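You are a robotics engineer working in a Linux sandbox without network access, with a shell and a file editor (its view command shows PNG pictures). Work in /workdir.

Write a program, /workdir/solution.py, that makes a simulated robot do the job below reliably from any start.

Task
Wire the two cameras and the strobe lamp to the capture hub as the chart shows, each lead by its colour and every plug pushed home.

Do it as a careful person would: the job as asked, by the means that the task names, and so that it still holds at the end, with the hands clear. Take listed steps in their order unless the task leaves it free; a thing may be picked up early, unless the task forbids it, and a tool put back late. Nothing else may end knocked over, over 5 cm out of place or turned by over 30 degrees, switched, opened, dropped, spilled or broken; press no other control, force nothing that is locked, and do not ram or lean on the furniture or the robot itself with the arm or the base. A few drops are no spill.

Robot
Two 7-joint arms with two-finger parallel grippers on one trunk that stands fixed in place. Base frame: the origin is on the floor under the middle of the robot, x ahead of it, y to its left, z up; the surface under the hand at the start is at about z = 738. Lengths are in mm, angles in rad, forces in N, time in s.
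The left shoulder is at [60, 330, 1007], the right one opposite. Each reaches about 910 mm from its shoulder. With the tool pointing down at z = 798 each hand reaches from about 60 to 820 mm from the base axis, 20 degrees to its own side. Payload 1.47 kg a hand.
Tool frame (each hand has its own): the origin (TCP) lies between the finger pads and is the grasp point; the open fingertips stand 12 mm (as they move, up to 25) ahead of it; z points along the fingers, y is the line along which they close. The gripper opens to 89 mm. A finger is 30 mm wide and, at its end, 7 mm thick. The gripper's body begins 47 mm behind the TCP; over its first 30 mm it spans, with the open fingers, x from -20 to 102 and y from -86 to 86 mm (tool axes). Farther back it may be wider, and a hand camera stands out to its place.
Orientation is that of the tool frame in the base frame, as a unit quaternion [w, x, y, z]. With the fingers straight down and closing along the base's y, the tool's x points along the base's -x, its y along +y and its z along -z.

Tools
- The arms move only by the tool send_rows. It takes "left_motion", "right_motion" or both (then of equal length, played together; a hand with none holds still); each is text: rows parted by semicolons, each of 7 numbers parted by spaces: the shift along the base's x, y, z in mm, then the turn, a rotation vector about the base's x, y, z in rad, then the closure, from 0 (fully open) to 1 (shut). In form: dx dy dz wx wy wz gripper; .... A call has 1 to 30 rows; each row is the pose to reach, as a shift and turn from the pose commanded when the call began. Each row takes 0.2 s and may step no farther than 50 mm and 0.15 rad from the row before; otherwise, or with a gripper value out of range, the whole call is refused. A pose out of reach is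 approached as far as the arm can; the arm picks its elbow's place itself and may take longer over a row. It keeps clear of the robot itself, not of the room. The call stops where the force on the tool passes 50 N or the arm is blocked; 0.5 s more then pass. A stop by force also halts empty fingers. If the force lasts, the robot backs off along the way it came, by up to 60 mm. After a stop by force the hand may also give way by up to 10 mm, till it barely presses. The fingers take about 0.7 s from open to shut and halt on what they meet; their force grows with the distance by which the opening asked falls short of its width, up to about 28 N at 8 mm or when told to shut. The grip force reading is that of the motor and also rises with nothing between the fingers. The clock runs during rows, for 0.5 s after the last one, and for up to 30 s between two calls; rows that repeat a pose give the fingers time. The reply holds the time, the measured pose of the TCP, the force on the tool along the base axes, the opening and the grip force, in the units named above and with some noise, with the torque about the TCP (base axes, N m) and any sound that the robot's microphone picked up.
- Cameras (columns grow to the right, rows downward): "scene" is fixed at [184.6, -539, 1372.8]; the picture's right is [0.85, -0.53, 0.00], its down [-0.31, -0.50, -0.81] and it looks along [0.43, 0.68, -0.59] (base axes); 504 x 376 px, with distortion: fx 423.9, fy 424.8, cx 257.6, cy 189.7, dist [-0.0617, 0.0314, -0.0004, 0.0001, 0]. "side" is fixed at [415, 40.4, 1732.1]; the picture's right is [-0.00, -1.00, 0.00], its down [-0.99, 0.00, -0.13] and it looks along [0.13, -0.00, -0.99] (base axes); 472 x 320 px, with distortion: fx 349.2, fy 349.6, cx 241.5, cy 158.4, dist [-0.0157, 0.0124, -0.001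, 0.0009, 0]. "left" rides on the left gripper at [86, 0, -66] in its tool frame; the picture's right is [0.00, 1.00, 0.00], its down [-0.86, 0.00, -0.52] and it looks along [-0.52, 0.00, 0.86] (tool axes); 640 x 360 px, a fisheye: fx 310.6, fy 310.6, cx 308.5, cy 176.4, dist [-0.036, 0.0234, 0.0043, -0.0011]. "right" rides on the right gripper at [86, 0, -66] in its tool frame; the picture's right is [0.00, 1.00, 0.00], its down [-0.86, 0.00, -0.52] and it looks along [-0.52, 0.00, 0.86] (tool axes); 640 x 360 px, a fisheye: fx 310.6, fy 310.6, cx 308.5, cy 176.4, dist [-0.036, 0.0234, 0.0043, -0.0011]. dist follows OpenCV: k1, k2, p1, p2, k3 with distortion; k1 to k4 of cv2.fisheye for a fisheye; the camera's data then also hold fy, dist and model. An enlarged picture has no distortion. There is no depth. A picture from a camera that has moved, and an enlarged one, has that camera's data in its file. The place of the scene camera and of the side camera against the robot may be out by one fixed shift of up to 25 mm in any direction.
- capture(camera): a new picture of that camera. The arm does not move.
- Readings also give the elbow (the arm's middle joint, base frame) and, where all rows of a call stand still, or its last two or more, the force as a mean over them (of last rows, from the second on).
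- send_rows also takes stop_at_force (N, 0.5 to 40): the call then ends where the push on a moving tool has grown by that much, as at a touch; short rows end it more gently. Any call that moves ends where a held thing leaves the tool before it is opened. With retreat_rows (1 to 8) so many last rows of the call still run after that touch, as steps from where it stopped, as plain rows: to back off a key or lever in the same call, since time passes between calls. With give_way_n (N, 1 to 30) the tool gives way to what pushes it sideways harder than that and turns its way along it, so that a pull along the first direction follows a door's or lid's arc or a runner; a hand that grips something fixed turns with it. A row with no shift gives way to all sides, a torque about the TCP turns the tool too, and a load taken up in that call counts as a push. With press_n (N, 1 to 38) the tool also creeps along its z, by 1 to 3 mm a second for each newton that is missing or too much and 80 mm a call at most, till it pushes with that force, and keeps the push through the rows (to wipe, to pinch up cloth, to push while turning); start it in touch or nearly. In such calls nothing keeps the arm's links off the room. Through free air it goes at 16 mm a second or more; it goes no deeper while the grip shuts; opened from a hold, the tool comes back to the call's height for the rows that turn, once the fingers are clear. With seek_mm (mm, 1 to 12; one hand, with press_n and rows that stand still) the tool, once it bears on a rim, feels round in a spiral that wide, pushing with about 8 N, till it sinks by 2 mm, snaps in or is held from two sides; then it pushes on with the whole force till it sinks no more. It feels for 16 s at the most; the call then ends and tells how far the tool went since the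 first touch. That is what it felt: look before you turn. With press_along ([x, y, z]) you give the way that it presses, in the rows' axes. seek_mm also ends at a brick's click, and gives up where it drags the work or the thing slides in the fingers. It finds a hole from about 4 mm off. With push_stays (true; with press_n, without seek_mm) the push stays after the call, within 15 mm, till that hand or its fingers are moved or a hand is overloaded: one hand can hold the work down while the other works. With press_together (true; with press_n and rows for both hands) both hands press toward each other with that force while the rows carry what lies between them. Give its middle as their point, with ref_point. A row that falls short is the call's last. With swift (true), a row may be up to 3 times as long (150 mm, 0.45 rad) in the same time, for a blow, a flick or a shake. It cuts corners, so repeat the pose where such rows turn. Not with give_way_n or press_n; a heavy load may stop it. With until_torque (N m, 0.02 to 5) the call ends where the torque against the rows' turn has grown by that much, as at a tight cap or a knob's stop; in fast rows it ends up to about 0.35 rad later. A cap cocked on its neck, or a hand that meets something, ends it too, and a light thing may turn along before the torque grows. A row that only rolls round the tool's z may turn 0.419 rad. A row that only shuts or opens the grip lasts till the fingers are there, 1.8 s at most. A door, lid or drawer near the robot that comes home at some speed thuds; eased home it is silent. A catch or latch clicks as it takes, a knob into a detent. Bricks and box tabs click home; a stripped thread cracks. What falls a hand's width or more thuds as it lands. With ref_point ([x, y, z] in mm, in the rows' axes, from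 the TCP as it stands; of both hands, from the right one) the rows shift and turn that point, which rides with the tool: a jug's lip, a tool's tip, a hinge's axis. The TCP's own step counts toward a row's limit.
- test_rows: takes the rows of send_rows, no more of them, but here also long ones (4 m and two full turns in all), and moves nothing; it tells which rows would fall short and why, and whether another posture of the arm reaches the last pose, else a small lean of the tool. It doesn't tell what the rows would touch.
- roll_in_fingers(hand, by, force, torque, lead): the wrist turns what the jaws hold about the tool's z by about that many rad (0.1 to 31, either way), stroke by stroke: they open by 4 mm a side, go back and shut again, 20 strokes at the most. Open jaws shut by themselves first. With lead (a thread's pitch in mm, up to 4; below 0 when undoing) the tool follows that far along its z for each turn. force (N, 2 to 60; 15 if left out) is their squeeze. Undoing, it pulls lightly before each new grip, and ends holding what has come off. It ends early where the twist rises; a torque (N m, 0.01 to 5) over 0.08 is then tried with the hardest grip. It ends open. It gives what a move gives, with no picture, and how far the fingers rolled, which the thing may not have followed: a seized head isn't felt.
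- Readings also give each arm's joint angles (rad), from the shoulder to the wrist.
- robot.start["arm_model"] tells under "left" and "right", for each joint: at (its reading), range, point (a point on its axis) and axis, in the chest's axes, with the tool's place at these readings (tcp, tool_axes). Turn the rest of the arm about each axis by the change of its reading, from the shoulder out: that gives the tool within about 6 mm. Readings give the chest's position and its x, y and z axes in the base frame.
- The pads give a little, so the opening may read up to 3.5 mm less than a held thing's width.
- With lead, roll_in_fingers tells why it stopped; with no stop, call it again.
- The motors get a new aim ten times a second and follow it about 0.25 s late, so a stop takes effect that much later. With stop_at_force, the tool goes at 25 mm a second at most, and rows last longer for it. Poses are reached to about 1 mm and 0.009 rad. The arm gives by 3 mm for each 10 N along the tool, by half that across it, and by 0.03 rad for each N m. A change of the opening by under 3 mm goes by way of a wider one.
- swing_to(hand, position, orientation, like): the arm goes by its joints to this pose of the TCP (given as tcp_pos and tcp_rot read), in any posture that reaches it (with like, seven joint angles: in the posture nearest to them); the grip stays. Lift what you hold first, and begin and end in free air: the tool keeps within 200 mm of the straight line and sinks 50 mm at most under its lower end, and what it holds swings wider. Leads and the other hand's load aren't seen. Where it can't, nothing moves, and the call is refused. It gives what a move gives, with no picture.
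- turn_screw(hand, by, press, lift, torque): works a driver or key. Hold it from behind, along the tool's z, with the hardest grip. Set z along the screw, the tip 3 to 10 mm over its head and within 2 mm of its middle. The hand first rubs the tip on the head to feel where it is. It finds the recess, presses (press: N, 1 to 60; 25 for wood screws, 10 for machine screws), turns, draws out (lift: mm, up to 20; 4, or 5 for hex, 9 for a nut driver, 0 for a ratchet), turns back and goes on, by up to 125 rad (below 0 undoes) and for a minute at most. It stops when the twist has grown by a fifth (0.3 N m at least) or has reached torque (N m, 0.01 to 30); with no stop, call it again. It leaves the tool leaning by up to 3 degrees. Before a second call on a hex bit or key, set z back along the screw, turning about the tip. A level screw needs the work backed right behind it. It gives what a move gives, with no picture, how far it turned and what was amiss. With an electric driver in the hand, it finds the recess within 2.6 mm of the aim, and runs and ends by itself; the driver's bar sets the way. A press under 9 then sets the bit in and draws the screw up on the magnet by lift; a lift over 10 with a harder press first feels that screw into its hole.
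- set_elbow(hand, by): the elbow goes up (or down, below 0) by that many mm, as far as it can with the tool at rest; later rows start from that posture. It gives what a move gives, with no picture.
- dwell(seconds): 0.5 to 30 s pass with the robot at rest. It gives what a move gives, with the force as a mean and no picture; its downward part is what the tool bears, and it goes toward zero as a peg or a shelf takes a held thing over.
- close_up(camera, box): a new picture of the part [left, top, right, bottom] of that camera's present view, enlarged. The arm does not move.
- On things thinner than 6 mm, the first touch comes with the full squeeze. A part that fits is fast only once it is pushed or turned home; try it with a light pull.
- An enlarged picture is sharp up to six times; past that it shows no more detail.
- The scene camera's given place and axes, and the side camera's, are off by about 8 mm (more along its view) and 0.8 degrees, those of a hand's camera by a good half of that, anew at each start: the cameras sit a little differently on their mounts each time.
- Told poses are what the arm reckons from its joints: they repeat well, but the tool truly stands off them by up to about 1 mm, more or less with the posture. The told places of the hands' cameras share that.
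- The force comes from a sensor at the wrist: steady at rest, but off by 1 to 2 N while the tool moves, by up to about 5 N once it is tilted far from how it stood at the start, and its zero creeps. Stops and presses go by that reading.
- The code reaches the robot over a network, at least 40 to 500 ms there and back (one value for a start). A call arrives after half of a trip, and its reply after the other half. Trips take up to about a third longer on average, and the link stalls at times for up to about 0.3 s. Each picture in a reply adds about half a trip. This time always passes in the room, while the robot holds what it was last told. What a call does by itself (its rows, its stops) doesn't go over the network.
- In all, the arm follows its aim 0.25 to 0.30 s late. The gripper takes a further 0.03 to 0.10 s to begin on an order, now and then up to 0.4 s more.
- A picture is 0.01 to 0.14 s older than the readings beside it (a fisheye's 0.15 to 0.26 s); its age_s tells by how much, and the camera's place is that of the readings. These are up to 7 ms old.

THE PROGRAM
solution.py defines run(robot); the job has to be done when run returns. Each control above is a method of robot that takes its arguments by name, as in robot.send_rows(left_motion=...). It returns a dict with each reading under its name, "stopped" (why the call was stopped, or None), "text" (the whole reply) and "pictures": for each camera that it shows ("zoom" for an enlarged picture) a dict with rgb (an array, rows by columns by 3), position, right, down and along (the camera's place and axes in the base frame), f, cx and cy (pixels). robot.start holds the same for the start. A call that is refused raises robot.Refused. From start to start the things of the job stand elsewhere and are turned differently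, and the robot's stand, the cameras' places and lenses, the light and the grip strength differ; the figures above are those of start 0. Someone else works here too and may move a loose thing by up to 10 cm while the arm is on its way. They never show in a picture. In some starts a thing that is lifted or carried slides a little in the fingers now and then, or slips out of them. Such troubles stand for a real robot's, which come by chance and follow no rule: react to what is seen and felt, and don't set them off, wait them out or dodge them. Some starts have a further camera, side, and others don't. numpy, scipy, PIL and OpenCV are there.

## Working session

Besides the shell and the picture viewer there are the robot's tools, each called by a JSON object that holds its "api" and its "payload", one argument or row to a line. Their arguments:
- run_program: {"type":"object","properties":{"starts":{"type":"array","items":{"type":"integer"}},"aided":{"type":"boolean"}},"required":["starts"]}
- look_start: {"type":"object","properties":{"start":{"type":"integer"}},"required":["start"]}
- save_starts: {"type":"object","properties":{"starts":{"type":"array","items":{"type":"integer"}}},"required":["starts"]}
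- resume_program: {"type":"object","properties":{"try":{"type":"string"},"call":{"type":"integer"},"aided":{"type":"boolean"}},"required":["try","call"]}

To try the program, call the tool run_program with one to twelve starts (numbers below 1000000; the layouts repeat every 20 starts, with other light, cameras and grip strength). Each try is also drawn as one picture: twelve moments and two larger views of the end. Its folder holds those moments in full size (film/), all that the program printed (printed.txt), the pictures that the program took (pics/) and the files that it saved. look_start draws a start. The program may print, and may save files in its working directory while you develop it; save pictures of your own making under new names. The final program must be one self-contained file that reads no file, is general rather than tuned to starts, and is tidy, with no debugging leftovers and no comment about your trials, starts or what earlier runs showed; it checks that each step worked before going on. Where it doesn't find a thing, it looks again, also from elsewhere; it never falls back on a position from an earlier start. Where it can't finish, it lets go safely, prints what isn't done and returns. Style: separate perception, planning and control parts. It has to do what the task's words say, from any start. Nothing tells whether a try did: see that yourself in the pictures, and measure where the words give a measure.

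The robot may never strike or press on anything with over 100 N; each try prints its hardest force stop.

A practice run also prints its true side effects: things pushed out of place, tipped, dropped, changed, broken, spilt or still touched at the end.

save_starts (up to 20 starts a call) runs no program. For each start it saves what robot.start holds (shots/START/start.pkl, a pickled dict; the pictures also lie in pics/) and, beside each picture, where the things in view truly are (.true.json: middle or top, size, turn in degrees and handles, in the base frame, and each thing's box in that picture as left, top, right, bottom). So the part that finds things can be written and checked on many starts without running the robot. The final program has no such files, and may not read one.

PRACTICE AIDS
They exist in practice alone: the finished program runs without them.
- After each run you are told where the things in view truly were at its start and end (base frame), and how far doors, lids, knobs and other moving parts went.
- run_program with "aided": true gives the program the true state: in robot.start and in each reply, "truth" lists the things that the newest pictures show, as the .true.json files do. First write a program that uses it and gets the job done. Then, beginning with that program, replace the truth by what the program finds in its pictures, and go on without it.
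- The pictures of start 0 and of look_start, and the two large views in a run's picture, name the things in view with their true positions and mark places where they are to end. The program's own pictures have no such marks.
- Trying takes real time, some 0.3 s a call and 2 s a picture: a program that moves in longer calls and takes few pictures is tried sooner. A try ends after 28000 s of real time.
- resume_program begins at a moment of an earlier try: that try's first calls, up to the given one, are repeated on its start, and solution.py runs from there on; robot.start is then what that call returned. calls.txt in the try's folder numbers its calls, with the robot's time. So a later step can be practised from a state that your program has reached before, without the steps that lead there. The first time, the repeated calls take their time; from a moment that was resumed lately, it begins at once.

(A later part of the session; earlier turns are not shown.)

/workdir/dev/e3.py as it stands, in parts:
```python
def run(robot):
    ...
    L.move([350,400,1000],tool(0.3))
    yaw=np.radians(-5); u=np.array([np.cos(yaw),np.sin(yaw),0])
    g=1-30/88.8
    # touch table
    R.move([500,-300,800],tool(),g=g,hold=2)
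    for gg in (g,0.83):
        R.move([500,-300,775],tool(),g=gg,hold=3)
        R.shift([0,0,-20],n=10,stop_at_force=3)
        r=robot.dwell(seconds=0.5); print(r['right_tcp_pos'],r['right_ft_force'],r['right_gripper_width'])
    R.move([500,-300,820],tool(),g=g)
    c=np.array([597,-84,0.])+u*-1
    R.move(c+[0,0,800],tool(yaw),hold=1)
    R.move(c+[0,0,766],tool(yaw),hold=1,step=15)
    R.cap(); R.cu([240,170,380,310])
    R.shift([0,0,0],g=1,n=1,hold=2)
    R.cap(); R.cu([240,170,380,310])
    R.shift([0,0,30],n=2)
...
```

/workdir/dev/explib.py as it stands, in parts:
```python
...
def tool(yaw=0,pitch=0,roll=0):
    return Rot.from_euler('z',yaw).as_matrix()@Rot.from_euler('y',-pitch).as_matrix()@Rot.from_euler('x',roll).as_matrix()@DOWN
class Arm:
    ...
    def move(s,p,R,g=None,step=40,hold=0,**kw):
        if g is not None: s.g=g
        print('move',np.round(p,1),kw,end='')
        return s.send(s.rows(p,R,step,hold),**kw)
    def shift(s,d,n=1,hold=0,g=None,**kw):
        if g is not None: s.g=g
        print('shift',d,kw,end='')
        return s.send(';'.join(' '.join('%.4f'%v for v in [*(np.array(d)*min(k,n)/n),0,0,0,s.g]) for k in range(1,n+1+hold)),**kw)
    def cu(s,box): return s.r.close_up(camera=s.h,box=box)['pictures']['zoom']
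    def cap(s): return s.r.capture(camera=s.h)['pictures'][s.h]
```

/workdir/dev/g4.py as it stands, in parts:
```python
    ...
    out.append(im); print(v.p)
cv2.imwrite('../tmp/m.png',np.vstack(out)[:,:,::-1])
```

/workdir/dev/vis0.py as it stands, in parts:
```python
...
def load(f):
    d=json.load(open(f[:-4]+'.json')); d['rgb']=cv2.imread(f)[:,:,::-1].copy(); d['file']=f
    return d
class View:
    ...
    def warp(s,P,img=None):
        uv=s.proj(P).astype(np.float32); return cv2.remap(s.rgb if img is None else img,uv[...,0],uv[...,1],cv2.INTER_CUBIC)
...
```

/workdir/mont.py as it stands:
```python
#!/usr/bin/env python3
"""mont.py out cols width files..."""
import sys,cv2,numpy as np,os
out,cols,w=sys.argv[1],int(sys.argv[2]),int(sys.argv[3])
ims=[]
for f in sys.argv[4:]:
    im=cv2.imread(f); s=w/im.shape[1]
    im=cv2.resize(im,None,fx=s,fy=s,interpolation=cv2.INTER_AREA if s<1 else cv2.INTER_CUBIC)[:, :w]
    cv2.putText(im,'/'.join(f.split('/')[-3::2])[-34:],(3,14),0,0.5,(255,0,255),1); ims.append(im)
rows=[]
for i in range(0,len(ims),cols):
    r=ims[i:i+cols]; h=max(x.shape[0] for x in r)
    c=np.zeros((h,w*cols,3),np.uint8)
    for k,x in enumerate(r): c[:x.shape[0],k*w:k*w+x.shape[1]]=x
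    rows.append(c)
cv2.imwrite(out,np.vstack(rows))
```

View /workdir/tmp/m.png

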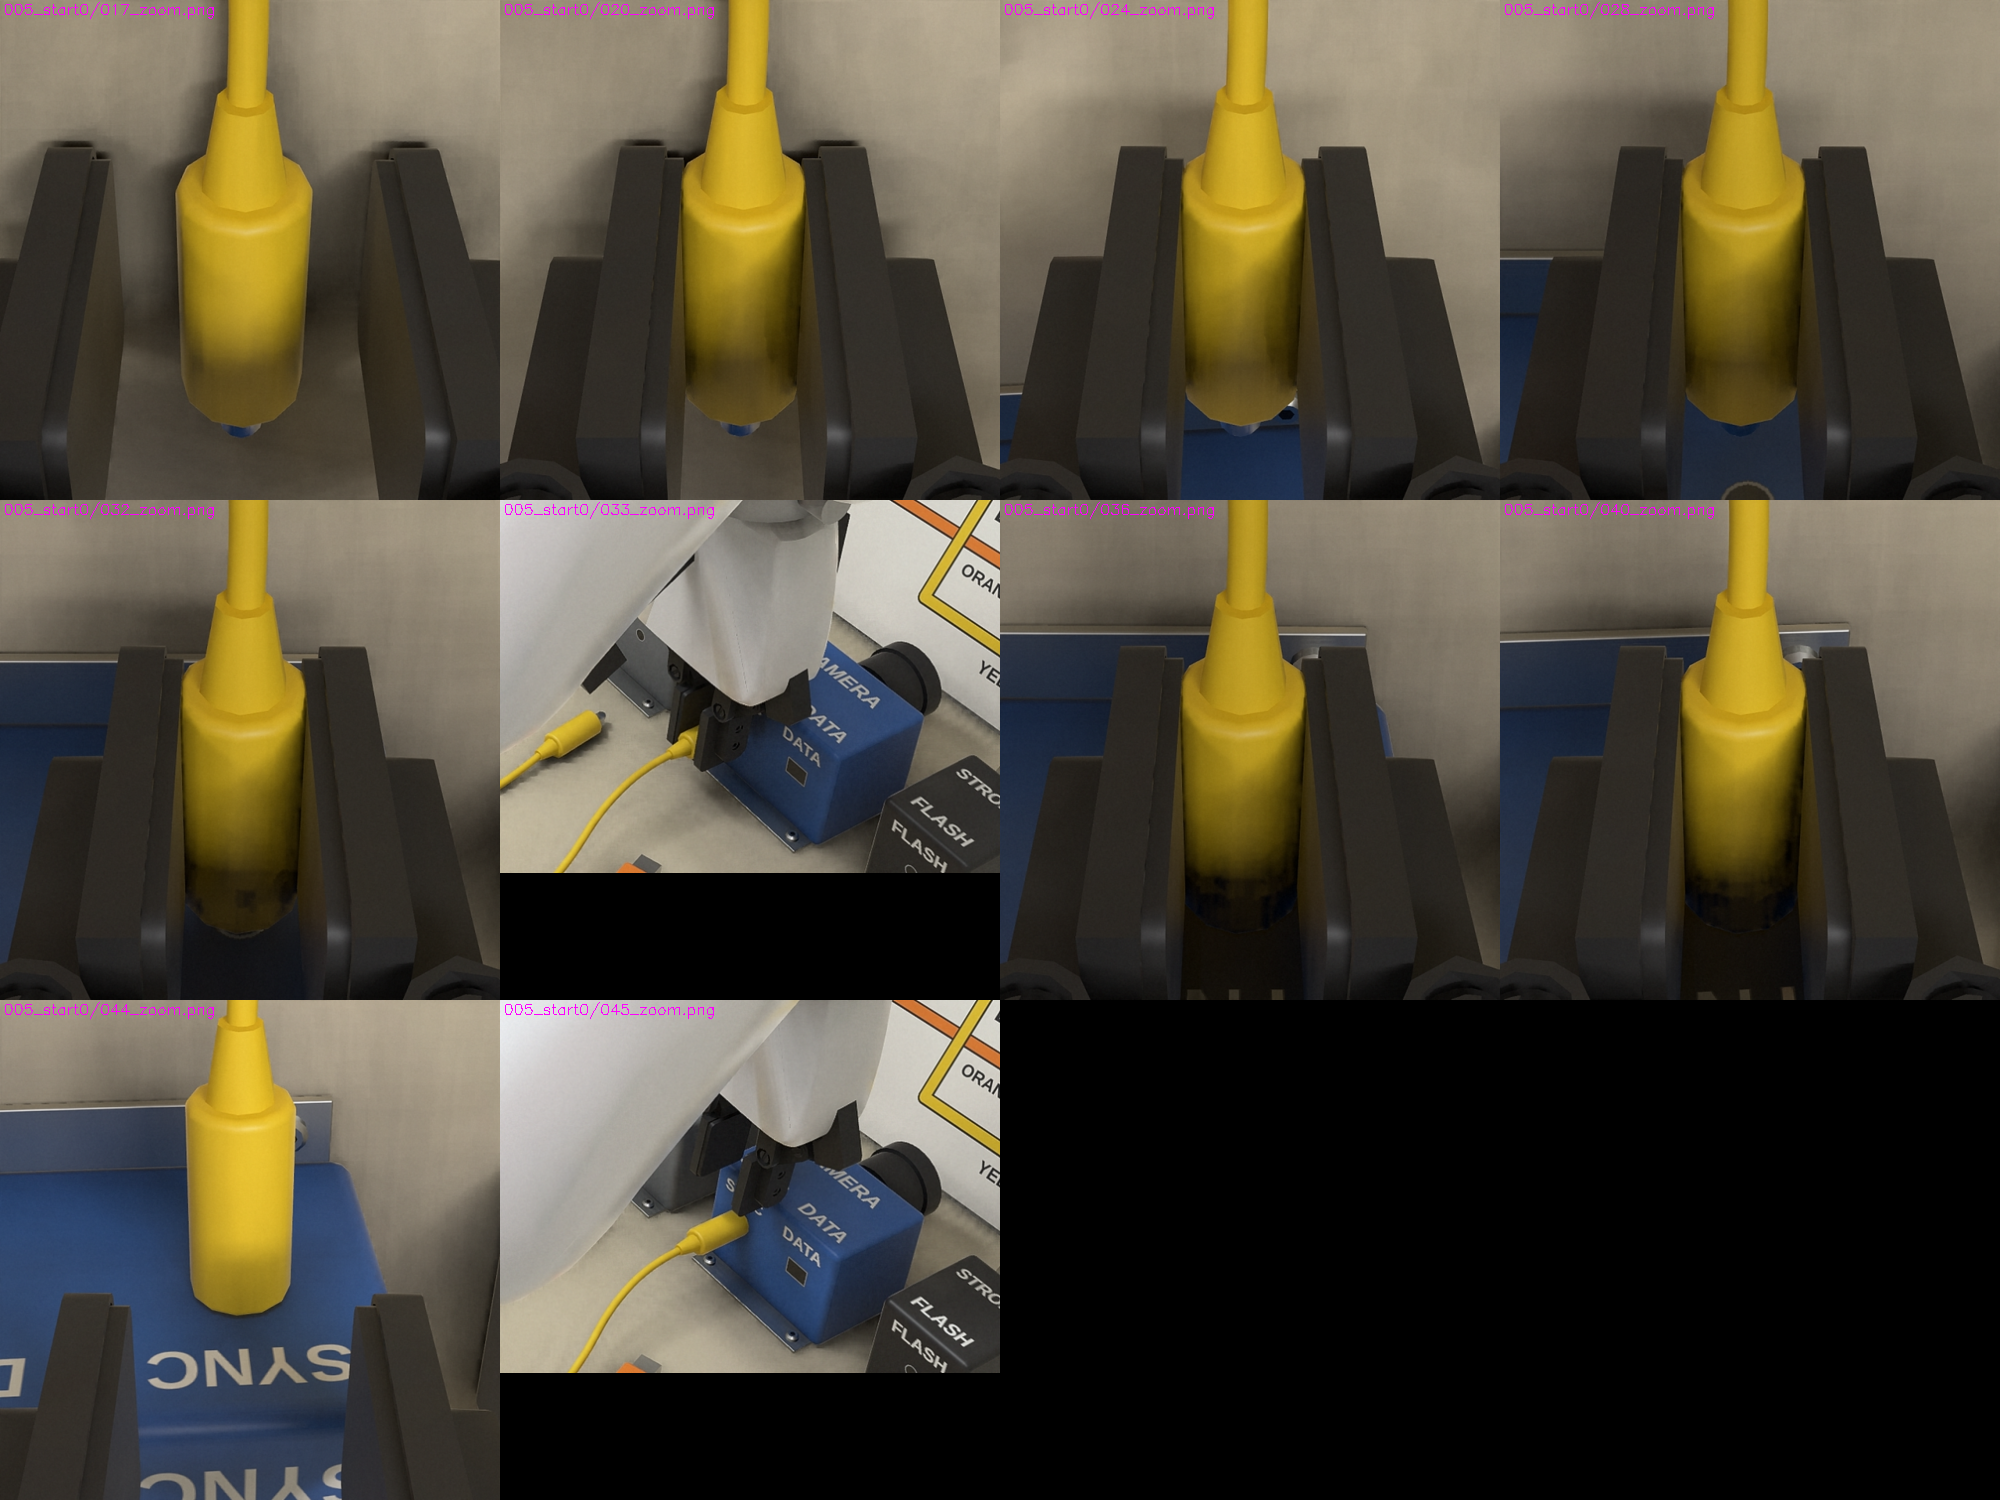

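View /workdir/tmp/m2.png

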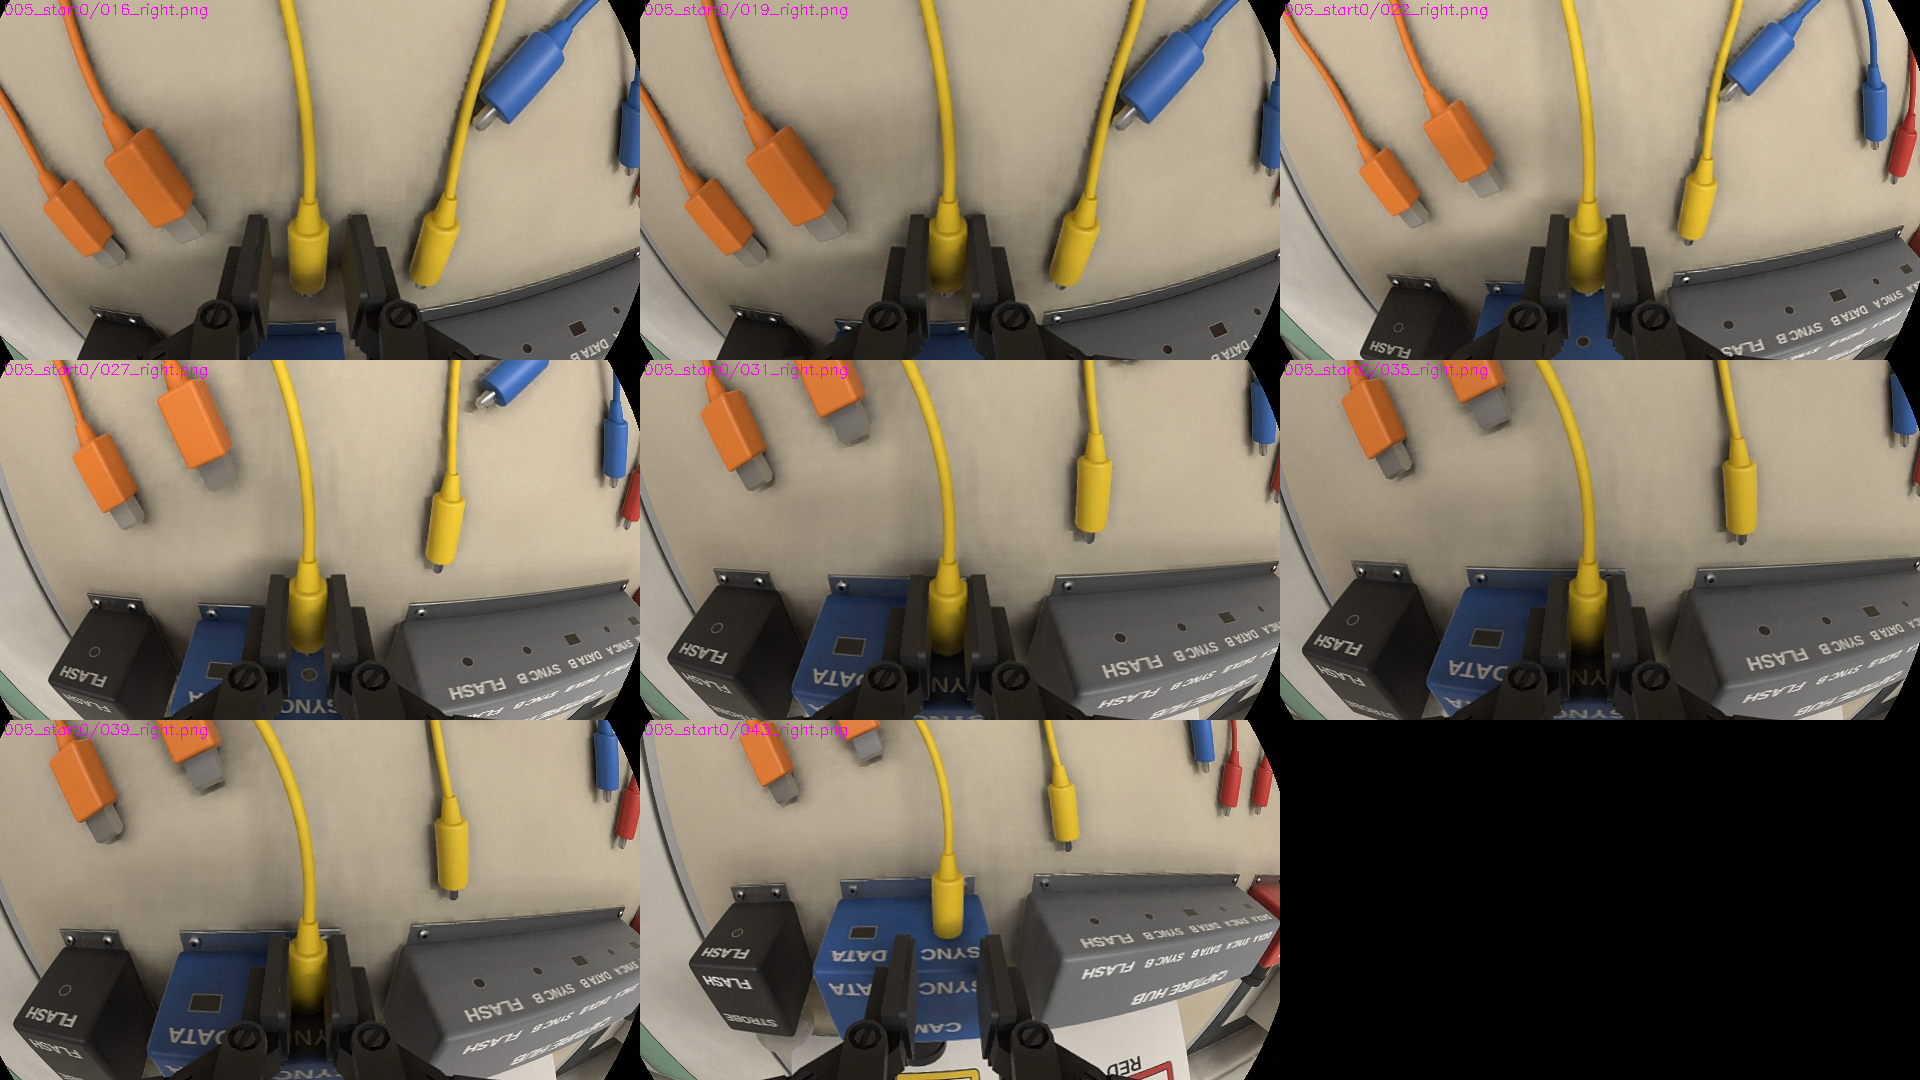

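```bash
cd /workdir/dev; cat > e4.py <<'EOF'
def run(robot):
    R=Arm(robot,'right'); L=Arm(robot,'left')
    L.move([350,400,1000],tool(0.3))
    g=1-28/88.8
    R.move([500,-300,800],tool(),g=g,hold=2)
    R.move([500,-300,770],tool(),g=0.83,hold=2)
    R.shift([0,0,0],n=3,press_n=4)
    R.shift([0,0,10],n=1)
    R.shift([0,0,-13],n=5,hold=2)
    R.shift([0,0,50],n=2,g=g)
    yaw=np.radians(20); u=np.array([np.cos(yaw),np.sin(yaw),0])
    c=np.array([559,-137,0.])+u*-7
    R.move(c+[0,0,800],tool(yaw),hold=1)
    R.move(c+[0,0,766],tool(yaw),hold=1,step=15)
    R.cu([240,170,380,310])
    R.shift([0,0,0],g=1,n=1)
    R.cu([240,170,380,310])
    R.shift([0,0,30],n=2)
    R.move([600,-137.6,796],tool(),hold=1)
    P=np.array([625,-137.6,796.])
    for k in range(4): R.move(P,tool())
    R.cu([240,200,380,340])
    for off in ([0,0,0],[0,1.3,0],[0,2.2,0],[0,0,1.3],[0,0,-1.3],[0,0,2.2],[0,0,-2.2]):
        print('=== offset',off)
        R.move(P+[5,0,0]+off,tool()); R.move(P+[5,0,0]+off,tool())
        r=R.shift([9,0,0],n=9,stop_at_force=10)
        if not r['stopped']:
            R.shift([4,0,0],n=4,hold=1); R.shift([2,0,0],n=2,hold=1); R.shift([2,0,0],n=2,hold=1); R.shift([2,0,0],n=2,hold=1)
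            if off==[0,0,0]:
                R.shift([2,0,0],n=2,hold=1)
                for k in range(6): R.shift([-1.5,0,0],n=1,hold=1)
        R.shift([-18,0,0],n=6)
    R.cu([240,200,380,340])
EOF
cat explib.py e4.py > ../solution.py
```

```text
(no output)
```

{"api": "run_program", "payload": {
  "starts": [0]
}}

```text
start 0: the program ran to its end; ended at 119 s after 79 calls; force stops 0; side effects: rig orange lead a is still touched; picture: runs/006_start0/film.png
truly, at the start (base frame, mm): red lead middle [475.0, 135.0, 743.0]; red plug middle [568.0, 175.0, 747.0], turned -82.0 degrees; red plug middle [576.0, 124.0, 747.0], turned -82.0 degrees; green lead middle [432.0, 259.0, 743.0]; green plug middle [534.0, 279.0, 747.0], turned -94.0 degrees; green plug middle [530.0, 227.0, 747.0], turned -94.0 degrees; blue lead middle [457.0, 49.0, 747.0]; blue plug middle [549.0, 77.0, 748.0], turned 113.0 degrees; blue plug middle [528.0, -8.0, 747.0], turned 47.0 degrees; orange lead middle [474.0, -195.0, 743.0]; orange plug middle [559.0, -137.0, 747.0], turned -70.0 degrees; orange plug middle [576.0, -186.0, 747.0], turned -70.0 degrees; yellow lead middle [501.0, -51.0, 743.0]; yellow plug middle [600.0, -32.0, 747.0], turned -94.0 degrees; yellow plug middle [597.0, -84.0, 747.0], turned -95.0 degrees; marker block middle [564.0, 455.0, 752.0], turned -96.0 degrees
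truly, at the end (base frame, mm): red lead middle [475.0, 135.0, 743.0]; red plug middle [568.0, 175.0, 747.0], turned -82.0 degrees; red plug middle [576.0, 124.0, 747.0], turned -82.0 degrees; green lead middle [432.0, 259.0, 743.0]; green plug middle [534.0, 279.0, 747.0], turned -94.0 degrees; green plug middle [530.0, 227.0, 747.0], turned -94.0 degrees; blue lead middle [457.0, 49.0, 747.0]; blue plug middle [549.0, 77.0, 748.0], turned 113.0 degrees; blue plug middle [528.0, -8.0, 747.0], turned 47.0 degrees; orange lead middle [528.0, -149.0, 752.0]; orange plug middle [638.0, -138.0, 776.0], turned -90.0 degrees; orange plug middle [611.0, -203.0, 747.0], turned -105.0 degrees; yellow lead middle [501.0, -51.0, 743.0]; yellow plug middle [600.0, -32.0, 747.0], turned -94.0 degrees; yellow plug middle [597.0, -84.0, 747.0], turned -95.0 degrees; wiring chart middle [911.0, -31.0, 873.0], turned -88.0 degrees
  -137.6  798.2] {}  -> [630.2, -137.1, 798.4] [-0.002, -0.002, 1.0, 0.002] F [0.6, 0.2, -0.5] T [-0.04, 0.07, -0.01] w 16.8 27.9 stop None t 94.0 []
move [ 630.  -137.6  798.2] {}  -> [629.1, -138.0, 798.5] [0.002, 0.003, 1.0, -0.001] F [0.6, 0.3, -0.4] T [-0.05, 0.08, -0.01] w 16.8 28.3 stop None t 95.1 []
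shift [9, 0, 0] {'stop_at_force': 10}  -> [637.5, -137.0, 796.4] [-0.002, 0.001, 1.0, -0.001] F [-1.5, 1.7, -3.3] T [-0.03, 0.19, 0.04] w 16.8 28.2 stop None t 97.7 []
shift [4, 0, 0] {}  -> [640.2, -136.8, 796.6] [-0.002, 0.001, 1.0, -0.001] F [-3.0, 1.7, -2.6] T [-0.01, 0.16, 0.04] w 16.8 27.9 stop None t 99.6 []
shift [2, 0, 0] {}  -> [641.6, -136.8, 796.5] [-0.003, 0.001, 1.0, -0.001] F [-4.9, 1.2, -1.8] T [0.0, 0.18, 0.03] w 16.8 27.6 stop None t 101.0 []
shift [2, 0, 0] {}  -> [642.8, -136.9, 796.7] [-0.003, 0.0, 1.0, 0.0] F [-7.3, 0.4, -0.8] T [-0.01, 0.2, 0.01] w 16.8 28.1 stop None t 102.4 []
shift [2, 0, 0] {}  -> [643.3, -136.7, 796.5] [-0.003, 0.0, 1.0, 0.0] F [-10.7, -0.3, 0.7] T [-0.05, 0.19, -0.02] w 16.8 28.7 stop None t 103.8 []
shift [-18, 0, 0] {}  -> [630.9, -138.4, 798.7] [0.004, 0.001, 1.0, 0.0] F [0.5, 0.2, -0.5] T [-0.02, 0.07, 0.0] w 16.8 27.4 stop None t 105.9 []
=== offset [0, 0, -2.2]
move [ 630.  -137.6  793.8] {}  -> [629.2, -136.9, 793.1] [-0.001, 0.001, 1.0, 0.003] F [0.6, 0.1, -0.3] T [-0.03, 0.09, -0.01] w 16.8 27.4 stop None t 107.0 []
move [ 630.  -137.6  793.8] {}  -> [630.2, -137.3, 794.2] [-0.003, 0.001, 1.0, -0.001] F [0.4, 0.2, -0.4] T [-0.04, 0.05, -0.01] w 16.8 28.0 stop None t 108.1 []
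shift [9, 0, 0] {'stop_at_force': 10}  -> [636.2, -136.9, 794.2] [-0.003, 0.0, 1.0, -0.003] F [-7.1, -0.3, 2.3] T [-0.06, 0.09, -0.03] w 16.8 27.8 stop None t 110.8 []
shift [4, 0, 0] {}  -> [642.0, -136.3, 795.5] [0.0, 0.0, 1.0, -0.003] F [-5.0, 0.1, 3.5] T [-0.02, 0.02, 0.0] w 16.8 27.9 stop None t 112.7 []
shift [2, 0, 0] {}  -> [642.8, -136.5, 795.6] [-0.003, -0.001, 1.0, -0.004] F [-8.5, -0.3, 4.4] T [-0.05, 0.05, -0.03] w 16.8 27.9 stop None t 114.1 []
shift [2, 0, 0] {}  -> [643.3, -136.4, 795.7] [-0.004, -0.001, 1.0, -0.003] F [-10.3, -0.7, 5.1] T [-0.03, 0.08, -0.03] w 16.8 28.2 stop None t 115.5 []
shift [2, 0, 0] {}  -> [646.6, -136.2, 795.7] [-0.004, -0.002, 1.0, -0.003] F [-8.7, -0.2, 4.0] T [-0.02, 0.09, -0.03] w 16.8 27.4 stop None t 117.0 ['heard: snap']
shift [-18, 0, 0] {}  -> [631.7, -138.1, 794.3] [-0.002, 0.0, 1.0, -0.004] F [0.4, 0.0, -0.5] T [0.0, 0.06, -0.01] w 16.8 27.8 stop None t 119.0 ['heard: pop']
```

```bash
cd /workdir; sed -E 's/stop stopped in row ([0-9]+).*as the tool got t/STOP\1 t/; s/\["stopped in[^"]*"/[/; s/\{\}//; s/stop None//' runs/006_start0/printed.txt | cut -c1-190; P=runs/006_start0/pics; ./mont.py tmp/m.png 4 500 $P/*_zoom.png
```

```text
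move [ 350  400 1000]   -> [349.9, 399.9, 999.7] [0.0, -0.149, 0.989, 0.0] F [0.1, -0.4, -0.1] T [0.05, 0.02, 0.0] w 88.8 0.1  t 1.7 []
move [ 500 -300  800]   -> [499.7, -300.0, 799.4] [0.0, -0.002, 1.0, 0.001] F [0.1, 0.1, -0.1] T [-0.01, 0.01, 0.0] w 27.5 0.0  t 5.2 []
move [ 500 -300  770]   -> [500.6, -299.7, 770.7] [-0.001, 0.003, 1.0, -0.003] F [0.2, 0.1, 0.1] T [-0.02, 0.03, 0.01] w 14.7 0.1  t 6.6 []
shift [0, 0, 0] {'press_n': 4}  -> [500.0, -299.7, 766.1] [-0.001, 0.003, 1.0, -0.003] F [0.1, 0.2, -0.2] T [-0.03, 0.01, 0.01] w 14.7 0.1  t 8.0 []
shift [0, 0, 10]   -> [499.7, -299.8, 775.1] [-0.001, 0.003, 1.0, -0.003] F [0.0, 0.0, -0.4] T [0.0, 0.02, -0.01] w 14.7 0.0  t 9.0 []
shift [0, 0, -13]   -> [500.5, -299.6, 763.5] [0.0, 0.003, 1.0, -0.003] F [0.2, 0.1, 1.8] T [-0.02, -0.02, 0.0] w 14.7 0.2  t 11.2 []
shift [0, 0, 50]   -> [499.6, -300.4, 812.4] [0.0, 0.003, 1.0, -0.003] F [0.0, 0.3, -0.3] T [-0.06, 0.0, -0.01] w 27.5 0.1  t 12.5 []
move [ 552.4 -139.4  800. ]   -> [552.5, -138.4, 800.7] [0.001, -0.174, 0.985, 0.003] F [0.2, 0.2, 0.0] T [-0.04, 0.02, 0.0] w 27.5 0.0  t 14.8 []
move [ 552.4 -139.4  766. ]   -> [552.9, -140.4, 765.3] [-0.003, -0.174, 0.985, 0.0] F [0.1, 0.0, 0.3] T [-0.02, 0.02, -0.01] w 27.5 0.1  t 16.4 []
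shift [0, 0, 0]   -> [552.8, -140.3, 765.6] [-0.002, -0.174, 0.985, 0.0] F [0.3, 0.2, 0.1] T [-0.03, 0.04, -0.01] w 17.2 28.3  t 18.1 []
shift [0, 0, 30]   -> [552.3, -139.6, 796.0] [-0.002, -0.174, 0.985, 0.0] F [0.2, 0.1, -0.4] T [-0.02, 0.03, 0.01] w 17.2 27.7  t 19.8 []
move [ 600.  -137.6  796. ]   -> [600.9, -138.1, 795.9] [0.001, 0.0, 1.0, 0.0] F [0.1, 0.1, -0.5] T [-0.02, 0.02, 0.0] w 16.8 27.5  t 21.4 []
move [ 625.  -137.6  796. ]   -> [624.3, -138.2, 795.5] [0.001, -0.001, 1.0, 0.0] F [0.2, 0.2, -0.6] T [-0.04, 0.03, 0.0] w 16.8 28.0  t 22.4 []
move [ 625.  -137.6  796. ]   -> [624.9, -137.0, 796.5] [0.001, -0.001, 1.0, 0.0] F [0.0, 0.2, -0.3] T [-0.04, 0.0, 0.0] w 16.8 28.5  t 23.4 []
move [ 625.  -137.6  796. ]   -> [625.8, -137.6, 795.6] [0.001, 0.0, 1.0, 0.0] F [0.2, 0.3, -0.4] T [-0.04, 0.03, 0.0] w 16.8 28.2  t 24.4 []
move [ 625.  -137.6  796. ]   -> [624.8, -136.9, 796.5] [-0.005, -0.001, 1.0, -0.002] F [0.2, 0.1, -0.2] T [-0.02, 0.03, -0.01] w 16.8 28.3  t 25.4 []
=== offset [0, 0, 0]
move [ 630.  -137.6  796. ]   -> [629.8, -138.4, 795.4] [0.001, 0.0, 1.0, 0.0] F [0.1, 0.2, -0.4] T [-0.03, 0.01, 0.0] w 16.8 27.9  t 26.9 []
move [ 630.  -137.6  796. ]   -> [630.2, -137.1, 796.4] [0.001, 0.0, 1.0, 0.0] F [0.2, 0.2, -0.4] T [-0.03, 0.04, -0.01] w 16.8 28.3  t 27.9 []
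shift [9, 0, 0] {'stop_at_force': 10}  -> [638.0, -136.6, 796.1] [-0.001, 0.003, 1.0, 0.001] F [-3.3, 1.0, 0.4] T [-0.01, 0.05, 0.03] w 16.8 27.5  t 30.5 []
shift [4, 0, 0]   -> [641.4, -136.6, 796.1] [-0.002, 0.003, 1.0, 0.0] F [-5.0, 0.3, 1.7] T [-0.03, 0.05, 0.01] w 16.8 27.1  t 32.4 []
shift [2, 0, 0]   -> [642.2, -136.6, 796.0] [-0.003, 0.003, 1.0, 0.0] F [-7.6, -0.2, 2.7] T [-0.04, 0.06, -0.01] w 16.8 27.8  t 33.8 []
shift [2, 0, 0]   -> [642.8, -136.4, 796.2] [-0.004, 0.003, 1.0, 0.0] F [-9.8, -0.2, 3.4] T [-0.05, 0.05, -0.01] w 16.8 28.3  t 35.2 []
shift [2, 0, 0]   -> [645.5, -136.4, 796.2] [-0.003, 0.003, 1.0, 0.0] F [-8.9, 0.0, 3.1] T [-0.09, 0.07, -0.02] w 16.8 27.8  t 36.6 []
shift [2, 0, 0]   -> [647.6, -136.1, 796.1] [-0.003, 0.003, 1.0, 0.0] F [-9.2, 0.0, 2.5] T [-0.05, 0.07, -0.02] w 16.8 28.4  t 38.1 ['heard: snap']
shift [-1.5, 0, 0]   -> [647.7, -136.1, 796.0] [-0.003, 0.003, 1.0, 0.0] F [-6.5, 0.9, 1.7] T [-0.06, 0.07, 0.0] w 16.8 27.8  t 39.3 []
shift [-1.5, 0, 0]   -> [647.6, -136.2, 795.9] [0.0, 0.002, 1.0, 0.001] F [-0.6, 2.7, -0.4] T [-0.01, 0.05, 0.07] w 16.8 28.1  t 40.5 []
shift [-1.5, 0, 0]   -> [647.6, -136.2, 795.9] [0.0, 0.002, 1.0, 0.001] F [1.4, 2.9, -1.2] T [-0.02, 0.06, 0.09] w 16.8 27.5  t 42.0 []
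shift [-1.5, 0, 0]   -> [647.5, -136.4, 795.8] [0.003, 0.001, 1.0, 0.002] F [4.2, 3.4, -2.6] T [0.0, 0.01, 0.09] w 16.8 28.5  t 43.3 []
shift [-1.5, 0, 0]   -> [646.5, -136.6, 795.8] [0.003, 0.001, 1.0, 0.002] F [8.4, 3.9, -5.2] T [0.0, 0.06, 0.1] w 16.8 27.9  t 44.5 []
shift [-1.5, 0, 0]   -> [646.2, -136.7, 795.8] [0.004, 0.001, 1.0, 0.004] F [9.8, 4.3, -5.7] T [0.02, 0.05, 0.12] w 16.8 27.9  t 45.7 []
shift [-18, 0, 0]   -> [623.3, -137.5, 796.1] [0.001, 0.002, 1.0, 0.001] F [0.4, 0.3, -0.3] T [-0.04, 0.05, -0.01] w 16.8 27.5  t 47.8 ['heard: pop']
=== offset [0, 1.3, 0]
move [ 630.  -136.3  796. ]   -> [630.2, -136.0, 796.0] [0.001, 0.002, 1.0, 0.001] F [0.1, 0.3, -0.3] T [-0.04, 0.0, 0.0] w 16.8 27.7  t 48.8 []
move [ 630.  -136.3  796. ]   -> [630.3, -136.4, 795.9] [-0.002, -0.003, 1.0, -0.003] F [0.3, 0.2, -0.3] T [-0.02, 0.02, 0.0] w 16.8 27.8  t 49.8 []
shift [9, 0, 0] {'stop_at_force': 10}  -> [638.1, -136.5, 796.0] [-0.003, -0.003, 1.0, -0.003] F [-3.4, 0.2, 1.2] T [-0.06, 0.03, -0.01] w 16.8 26.9  t 52.4 []
shift [4, 0, 0]   -> [641.4, -136.4, 796.1] [-0.003, -0.003, 1.0, -0.003] F [-5.4, -0.3, 2.3] T [-0.06, 0.02, -0.02] w 16.8 28.4  t 54.2 []
shift [2, 0, 0]   -> [642.4, -136.4, 796.2] [-0.004, -0.002, 1.0, -0.004] F [-8.2, -1.1, 3.4] T [-0.07, 0.05, -0.04] w 16.8 28.1  t 55.6 []
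shift [2, 0, 0]   -> [643.0, -136.4, 796.4] [-0.005, -0.003, 1.0, -0.004] F [-10.7, -1.3, 4.3] T [-0.07, 0.07, -0.05] w 16.8 28.2  t 57.0 []
shift [2, 0, 0]   -> [646.0, -136.2, 796.2] [-0.004, -0.002, 1.0, -0.004] F [-9.3, -1.3, 3.3] T [-0.07, 0.08, -0.04] w 16.8 27.9  t 58.5 []
shift [-18, 0, 0]   -> [631.2, -136.2, 795.8] [-0.001, -0.003, 1.0, -0.002] F [0.3, 0.3, -0.4] T [-0.06, 0.04, -0.01] w 16.8 27.4  t 60.5 []
=== offset [0, 2.2, 0]
move [ 630.  -135.4  796. ]   -> [630.2, -135.9, 797.0] [0.001, 0.002, 1.0, 0.001] F [0.3, 0.2, -0.3] T [-0.05, 0.04, -0.01] w 16.8 27.9  t 61.6 []
move [ 630.  -135.4  796. ]   -> [629.9, -135.5, 795.8] [0.001, -0.002, 1.0, 0.002] F [0.5, 0.5, -0.3] T [-0.08, 0.06, 0.0] w 16.8 28.1  t 62.6 []
shift [9, 0, 0] {'stop_at_force': 10}  -> [636.8, -136.4, 795.6] [-0.001, -0.001, 1.0, 0.001] F [0.2, -0.9, -0.4] T [-0.07, 0.01, -0.04] w 16.8 27.7 STOP9 t 65.2 []
shift [-18, 0, 0]   -> [618.0, -135.1, 795.4] [-0.001, -0.002, 1.0, 0.001] F [0.3, 0.2, -0.7] T [-0.05, 0.05, 0.0] w 16.8 28.2  t 67.2 []
=== offset [0, 0, 1.3]
move [ 630.  -137.6  797.3]   -> [630.0, -138.4, 797.3] [-0.001, 0.003, 1.0, 0.001] F [0.2, 0.2, -0.6] T [-0.04, 0.02, 0.0] w 16.8 27.6  t 68.2 []
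move [ 630.  -137.6  797.3]   -> [629.9, -136.4, 797.2] [0.003, -0.003, 1.0, -0.002] F [0.4, 0.1, -0.3] T [-0.03, 0.06, -0.01] w 16.8 27.6  t 69.2 []
shift [9, 0, 0] {'stop_at_force': 10}  -> [638.0, -136.7, 796.2] [0.0, -0.002, 1.0, -0.001] F [-2.7, 0.2, -1.2] T [-0.04, 0.12, -0.01] w 16.8 28.7  t 71.9 []
shift [4, 0, 0]   -> [641.1, -136.5, 796.1] [-0.001, -0.002, 1.0, -0.002] F [-4.4, 0.2, -0.4] T [-0.05, 0.11, 0.0] w 16.8 28.0  t 73.7 []
shift [2, 0, 0]   -> [642.4, -136.7, 796.3] [-0.003, -0.002, 1.0, -0.002] F [-7.6, -0.7, 1.0] T [-0.05, 0.13, -0.03] w 16.8 27.8  t 75.1 []
shift [2, 0, 0]   -> [643.1, -136.5, 796.2] [-0.003, -0.002, 1.0, -0.002] F [-9.9, -0.6, 2.0] T [-0.07, 0.15, -0.03] w 16.8 27.8  t 76.5 []
shift [2, 0, 0]   -> [645.4, -136.3, 796.3] [-0.003, -0.003, 1.0, -0.002] F [-9.0, -0.5, 1.3] T [-0.07, 0.15, -0.02] w 16.8 27.2  t 78.0 []
shift [-18, 0, 0]   -> [631.4, -136.8, 797.8] [0.003, -0.002, 1.0, -0.001] F [0.4, 0.0, -0.5] T [-0.01, 0.06, -0.01] w 16.8 28.1  t 80.1 []
=== offset [0, 0, -1.3]
move [ 630.  -137.6  794.7]   -> [629.3, -138.1, 794.1] [-0.002, -0.002, 1.0, 0.002] F [0.1, 0.3, -0.4] T [-0.05, 0.03, -0.01] w 16.8 27.7  t 81.2 []
move [ 630.  -137.6  794.7]   -> [630.6, -137.9, 795.0] [0.0, 0.003, 1.0, -0.005] F [0.3, 0.1, -0.4] T [-0.02, 0.04, -0.02] w 16.8 27.9  t 82.2 []
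shift [9, 0, 0] {'stop_at_force': 10}  -> [638.2, -136.5, 795.7] [0.0, 0.002, 1.0, -0.004] F [-3.3, 0.9, 1.9] T [-0.02, 0.01, 0.02] w 16.8 27.9  t 84.8 []
shift [4, 0, 0]   -> [641.5, -136.4, 795.7] [-0.001, 0.002, 1.0, -0.005] F [-4.7, 0.6, 3.1] T [-0.04, 0.04, 0.0] w 16.8 27.6  t 86.6 []
shift [2, 0, 0]   -> [642.4, -136.3, 795.9] [-0.002, 0.002, 1.0, -0.005] F [-7.9, -0.2, 4.5] T [-0.05, 0.04, -0.03] w 16.8 28.2  t 88.0 []
shift [2, 0, 0]   -> [643.5, -136.2, 795.9] [-0.003, 0.002, 1.0, -0.005] F [-11.1, -1.1, 5.9] T [-0.07, 0.04, -0.06] w 16.8 28.0  t 89.4 []
shift [2, 0, 0]   -> [646.0, -136.1, 795.9] [-0.003, 0.001, 1.0, -0.005] F [-8.7, 0.2, 4.4] T [-0.05, 0.07, -0.02] w 16.8 28.0  t 90.8 ['heard: snap']
shift [-18, 0, 0]   -> [631.6, -137.5, 794.3] [0.0, 0.003, 1.0, -0.005] F [0.0, 0.3, -0.3] T [-0.05, -0.01, 0.0] w 16.8 27.4  t 93.0 ['heard: pop']
=== offset [0, 0, 2.2]
move [ 630.  -137.6  798.2]   -> [630.2, -137.1, 798.4] [-0.002, -0.002, 1.0, 0.002] F [0.6, 0.2, -0.5] T [-0.04, 0.07, -0.01] w 16.8 27.9  t 94.0 []
move [ 630.  -137.6  798.2]   -> [629.1, -138.0, 798.5] [0.002, 0.003, 1.0, -0.001] F [0.6, 0.3, -0.4] T [-0.05, 0.08, -0.01] w 16.8 28.3  t 95.1 []
shift [9, 0, 0] {'stop_at_force': 10}  -> [637.5, -137.0, 796.4] [-0.002, 0.001, 1.0, -0.001] F [-1.5, 1.7, -3.3] T [-0.03, 0.19, 0.04] w 16.8 28.2  t 97.7 []
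shift [4, 0, 0]   -> [640.2, -136.8, 796.6] [-0.002, 0.001, 1.0, -0.001] F [-3.0, 1.7, -2.6] T [-0.01, 0.16, 0.04] w 16.8 27.9  t 99.6 []
shift [2, 0, 0]   -> [641.6, -136.8, 796.5] [-0.003, 0.001, 1.0, -0.001] F [-4.9, 1.2, -1.8] T [0.0, 0.18, 0.03] w 16.8 27.6  t 101.0 []
shift [2, 0, 0]   -> [642.8, -136.9, 796.7] [-0.003, 0.0, 1.0, 0.0] F [-7.3, 0.4, -0.8] T [-0.01, 0.2, 0.01] w 16.8 28.1  t 102.4 []
shift [2, 0, 0]   -> [643.3, -136.7, 796.5] [-0.003, 0.0, 1.0, 0.0] F [-10.7, -0.3, 0.7] T [-0.05, 0.19, -0.02] w 16.8 28.7  t 103.8 []
shift [-18, 0, 0]   -> [630.9, -138.4, 798.7] [0.004, 0.001, 1.0, 0.0] F [0.5, 0.2, -0.5] T [-0.02, 0.07, 0.0] w 16.8 27.4  t 105.9 []
=== offset [0, 0, -2.2]
move [ 630.  -137.6  793.8]   -> [629.2, -136.9, 793.1] [-0.001, 0.001, 1.0, 0.003] F [0.6, 0.1, -0.3] T [-0.03, 0.09, -0.01] w 16.8 27.4  t 107.0 []
move [ 630.  -137.6  793.8]   -> [630.2, -137.3, 794.2] [-0.003, 0.001, 1.0, -0.001] F [0.4, 0.2, -0.4] T [-0.04, 0.05, -0.01] w 16.8 28.0  t 108.1 []
shift [9, 0, 0] {'stop_at_force': 10}  -> [636.2, -136.9, 794.2] [-0.003, 0.0, 1.0, -0.003] F [-7.1, -0.3, 2.3] T [-0.06, 0.09, -0.03] w 16.8 27.8  t 110.8 []
shift [4, 0, 0]   -> [642.0, -136.3, 795.5] [0.0, 0.0, 1.0, -0.003] F [-5.0, 0.1, 3.5] T [-0.02, 0.02, 0.0] w 16.8 27.9  t 112.7 []
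shift [2, 0, 0]   -> [642.8, -136.5, 795.6] [-0.003, -0.001, 1.0, -0.004] F [-8.5, -0.3, 4.4] T [-0.05, 0.05, -0.03] w 16.8 27.9  t 114.1 []
shift [2, 0, 0]   -> [643.3, -136.4, 795.7] [-0.004, -0.001, 1.0, -0.003] F [-10.3, -0.7, 5.1] T [-0.03, 0.08, -0.03] w 16.8 28.2  t 115.5 []
shift [2, 0, 0]   -> [646.6, -136.2, 795.7] [-0.004, -0.002, 1.0, -0.003] F [-8.7, -0.2, 4.0] T [-0.02, 0.09, -0.03] w 16.8 27.4  t 117.0 ['heard: snap']
shift [-18, 0, 0]   -> [631.7, -138.1, 794.3] [-0.002, 0.0, 1.0, -0.004] F [0.4, 0.0, -0.5] T [0.0, 0.06, -0.01] w 16.8 27.8  t 119.0 ['heard: pop']
```

```bash
cd /workdir/dev; cat > g5.py <<'EOF'
from vis0 import *
import pickle
X,Y=np.meshgrid(np.arange(900,300,-2.),np.arange(480,-510,-2.),indexing='ij')
out=[]
for s in range(20):
    d=pickle.load(open(f'/workdir/shots/{s}/start.pkl','rb'))
    P=np.stack([X,Y,803.6+0*X],-1)
    l,r=View(d['pictures']['left']),View(d['pictures']['right'])
    mid=(l.p[1]+r.p[1])/2
    im=np.where((Y>mid)[...,None],l.warp(P),r.warp(P)).copy()
    cv2.putText(im,str(s),(5,20),0,0.7,(255,0,255),2); out.append(im)
    print(s,list(d['pictures']),d['left_tcp_pos'],d['right_tcp_pos'],d['left_tcp_rot'],d['right_tcp_rot'],d['left_joint angles'][6],d['right_joint angles'][6],l.f,l.c,r.rgb.shape,np.round(d['chest position']))
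cv2.imwrite('../tmp/m.png',np.vstack([np.hstack(out[i:i+4]) for i in range(0,20,4)])[:,:,::-1])
EOF
python3 g5.py | cut -c1-230
```

```text
0 ['scene', 'right', 'left', 'side'] [391.0, 248.5, 1049.4] [373.3, -118.8, 1113.0] [0.0, -0.001, 1.0, -0.001] [0.0, 0.0, 1.0, 0.0] -2.758 -2.436 [310.6 310.6] [308.5 176.4] (360, 640, 3) [   0.    0. 1007.]
1 ['scene', 'right', 'left', 'side'] [469.6, 227.3, 1003.2] [439.8, -144.7, 1028.4] [0.0, 0.0, 1.0, 0.0] [0.0, 0.0, 1.0, 0.001] -2.625 -2.473 [310.6 310.6] [308.5 176.4] (360, 640, 3) [   0.   -0. 1007.]
2 ['scene', 'right', 'left', 'side'] [438.0, 150.2, 1017.1] [428.1, -176.8, 1031.9] [0.0, -0.001, 1.0, 0.0] [0.001, -0.001, 1.0, -0.001] -2.655 -2.438 [310.6 310.6] [308.5 176.4] (360, 640, 3) [   0.    0. 1007.]
3 ['scene', 'right', 'left', 'side'] [340.3, 193.7, 1113.1] [445.3, -126.5, 1013.8] [0.0, 0.0, 1.0, 0.0] [0.0, -0.001, 1.0, -0.001] -2.405 -2.618 [310.6 310.6] [308.5 176.4] (360, 640, 3) [  -0.   -0. 1007.]
4 ['scene', 'right', 'left', 'side'] [387.3, 57.2, 1079.7] [407.9, -271.7, 1030.2] [0.001, 0.0, 1.0, -0.001] [-0.001, 0.0, 1.0, 0.001] -2.456 -2.358 [310.6 310.6] [308.5 176.4] (360, 640, 3) [  -0.   -0. 1007.]
5 ['scene', 'right', 'left', 'side'] [371.4, 124.2, 1085.8] [368.2, -132.8, 1094.9] [0.0, -0.001, 1.0, 0.0] [-0.001, 0.0, 1.0, 0.001] -2.419 -2.431 [310.6 310.6] [308.5 176.4] (360, 640, 3) [  -0.   -0. 1007.]
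6 ['scene', 'right', 'left', 'side'] [374.5, 115.5, 1103.4] [449.2, -246.5, 1012.4] [0.001, -0.001, 1.0, 0.0] [0.0, 0.002, 1.0, 0.001] -2.423 -2.395 [310.6 310.6] [308.5 176.4] (360, 640, 3) [  -0.    0. 1007.]
7 ['scene', 'right', 'left', 'side'] [461.6, 34.9, 1017.3] [467.7, -344.3, 1038.0] [0.0, 0.0, 1.0, 0.0] [0.0, 0.0, 1.0, -0.001] -2.496 2.702 [310.6 310.6] [308.5 176.4] (360, 640, 3) [   0.    0. 1007.]
8 ['scene', 'right', 'left', 'side'] [430.7, 169.5, 1057.6] [422.8, -189.6, 1059.0] [0.0, -0.001, 1.0, 0.0] [0.001, 0.001, 1.0, 0.0] -2.674 -2.423 [310.6 310.6] [308.5 176.4] (360, 640, 3) [   0.    0. 1007.]
9 ['scene', 'right', 'left', 'side'] [369.0, 132.5, 1108.3] [436.9, -151.9, 1034.3] [-0.001, -0.001, 1.0, 0.0] [0.001, -0.002, 1.0, 0.001] -2.426 -2.464 [310.6 310.6] [308.5 176.4] (360, 640, 3) [   0.   -0. 1007.]
10 ['scene', 'right', 'left', 'side'] [397.2, 237.6, 1097.4] [440.4, -142.4, 1025.1] [0.001, 0.0, 1.0, 0.001] [0.001, -0.001, 1.0, 0.0] -2.356 -2.468 [310.6 310.6] [308.5 176.4] (360, 640, 3) [   0.   -0. 1007.]
11 ['scene', 'right', 'left', 'side'] [438.8, 147.4, 1066.7] [368.1, -133.2, 1092.4] [0.0, 0.0, 1.0, 0.0] [0.0, 0.0, 1.0, 0.0] -2.644 -2.431 [310.6 310.6] [308.5 176.4] (360, 640, 3) [  -0.   -0. 1007.]
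12 ['scene', 'right', 'left', 'side'] [428.1, 175.6, 1073.0] [419.4, -195.3, 1063.4] [0.0, 0.0, 1.0, 0.0] [0.0, 0.001, 1.0, -0.001] -2.683 -2.424 [310.6 310.6] [308.5 176.4] (360, 640, 3) [  -0.    0. 1007.]
13 ['scene', 'right', 'left', 'side'] [423.6, 185.2, 1053.4] [381.8, -87.0, 1076.5] [-0.001, -0.001, 1.0, -0.002] [0.0, 0.0, 1.0, 0.0] -2.499 -2.466 [310.6 310.6] [308.5 176.4] (360, 640, 3) [   0.    0. 1007.]
14 ['scene', 'right', 'left', 'side'] [382.8, 259.9, 1093.3] [427.0, -179.9, 1048.9] [-0.001, -0.001, 1.0, 0.0] [0.001, -0.001, 1.0, 0.0] -2.78 -2.424 [310.6 310.6] [308.5 176.4] (360, 640, 3) [  -0.    0. 1007.]
15 ['scene', 'right', 'left', 'side'] [439.7, 144.8, 1057.4] [365.6, -141.8, 1091.7] [0.0, 0.0, 1.0, 0.0] [-0.001, 0.0, 1.0, 0.0] -2.642 -2.436 [310.6 310.6] [308.5 176.4] (360, 640, 3) [   0.   -0. 1007.]
16 ['scene', 'right', 'left', 'side'] [378.3, 100.8, 1073.5] [371.8, -275.1, 1106.7] [0.0, 0.0, 1.0, 0.0] [0.0, -0.001, 1.0, 0.001] -2.456 -2.424 [310.6 310.6] [308.5 176.4] (360, 640, 3) [   0.    0. 1007.]
17 ['scene', 'right', 'left', 'side'] [408.9, 215.7, 1034.0] [382.3, -85.1, 1077.2] [0.001, 0.001, 1.0, 0.001] [0.0, 0.0, 1.0, 0.0] -2.367 -2.461 [310.6 310.6] [308.5 176.4] (360, 640, 3) [  -0.    0. 1007.]
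18 ['scene', 'right', 'left', 'side'] [365.8, 138.9, 1081.6] [423.4, -187.4, 1073.7] [0.0, 0.0, 1.0, 0.0] [0.0, 0.0, 1.0, 0.0] -2.417 -2.433 [310.6 310.6] [308.5 176.4] (360, 640, 3) [   0.    0. 1007.]
19 ['scene', 'right', 'left', 'side'] [449.9, 108.7, 1046.9] [430.3, -244.3, 1064.3] [0.0, 0.0, 1.0, 0.0] [0.0, -0.001, 1.0, -0.001] -2.628 -2.344 [310.6 310.6] [308.5 176.4] (360, 640, 3) [  -0.   -0. 1007.]
```

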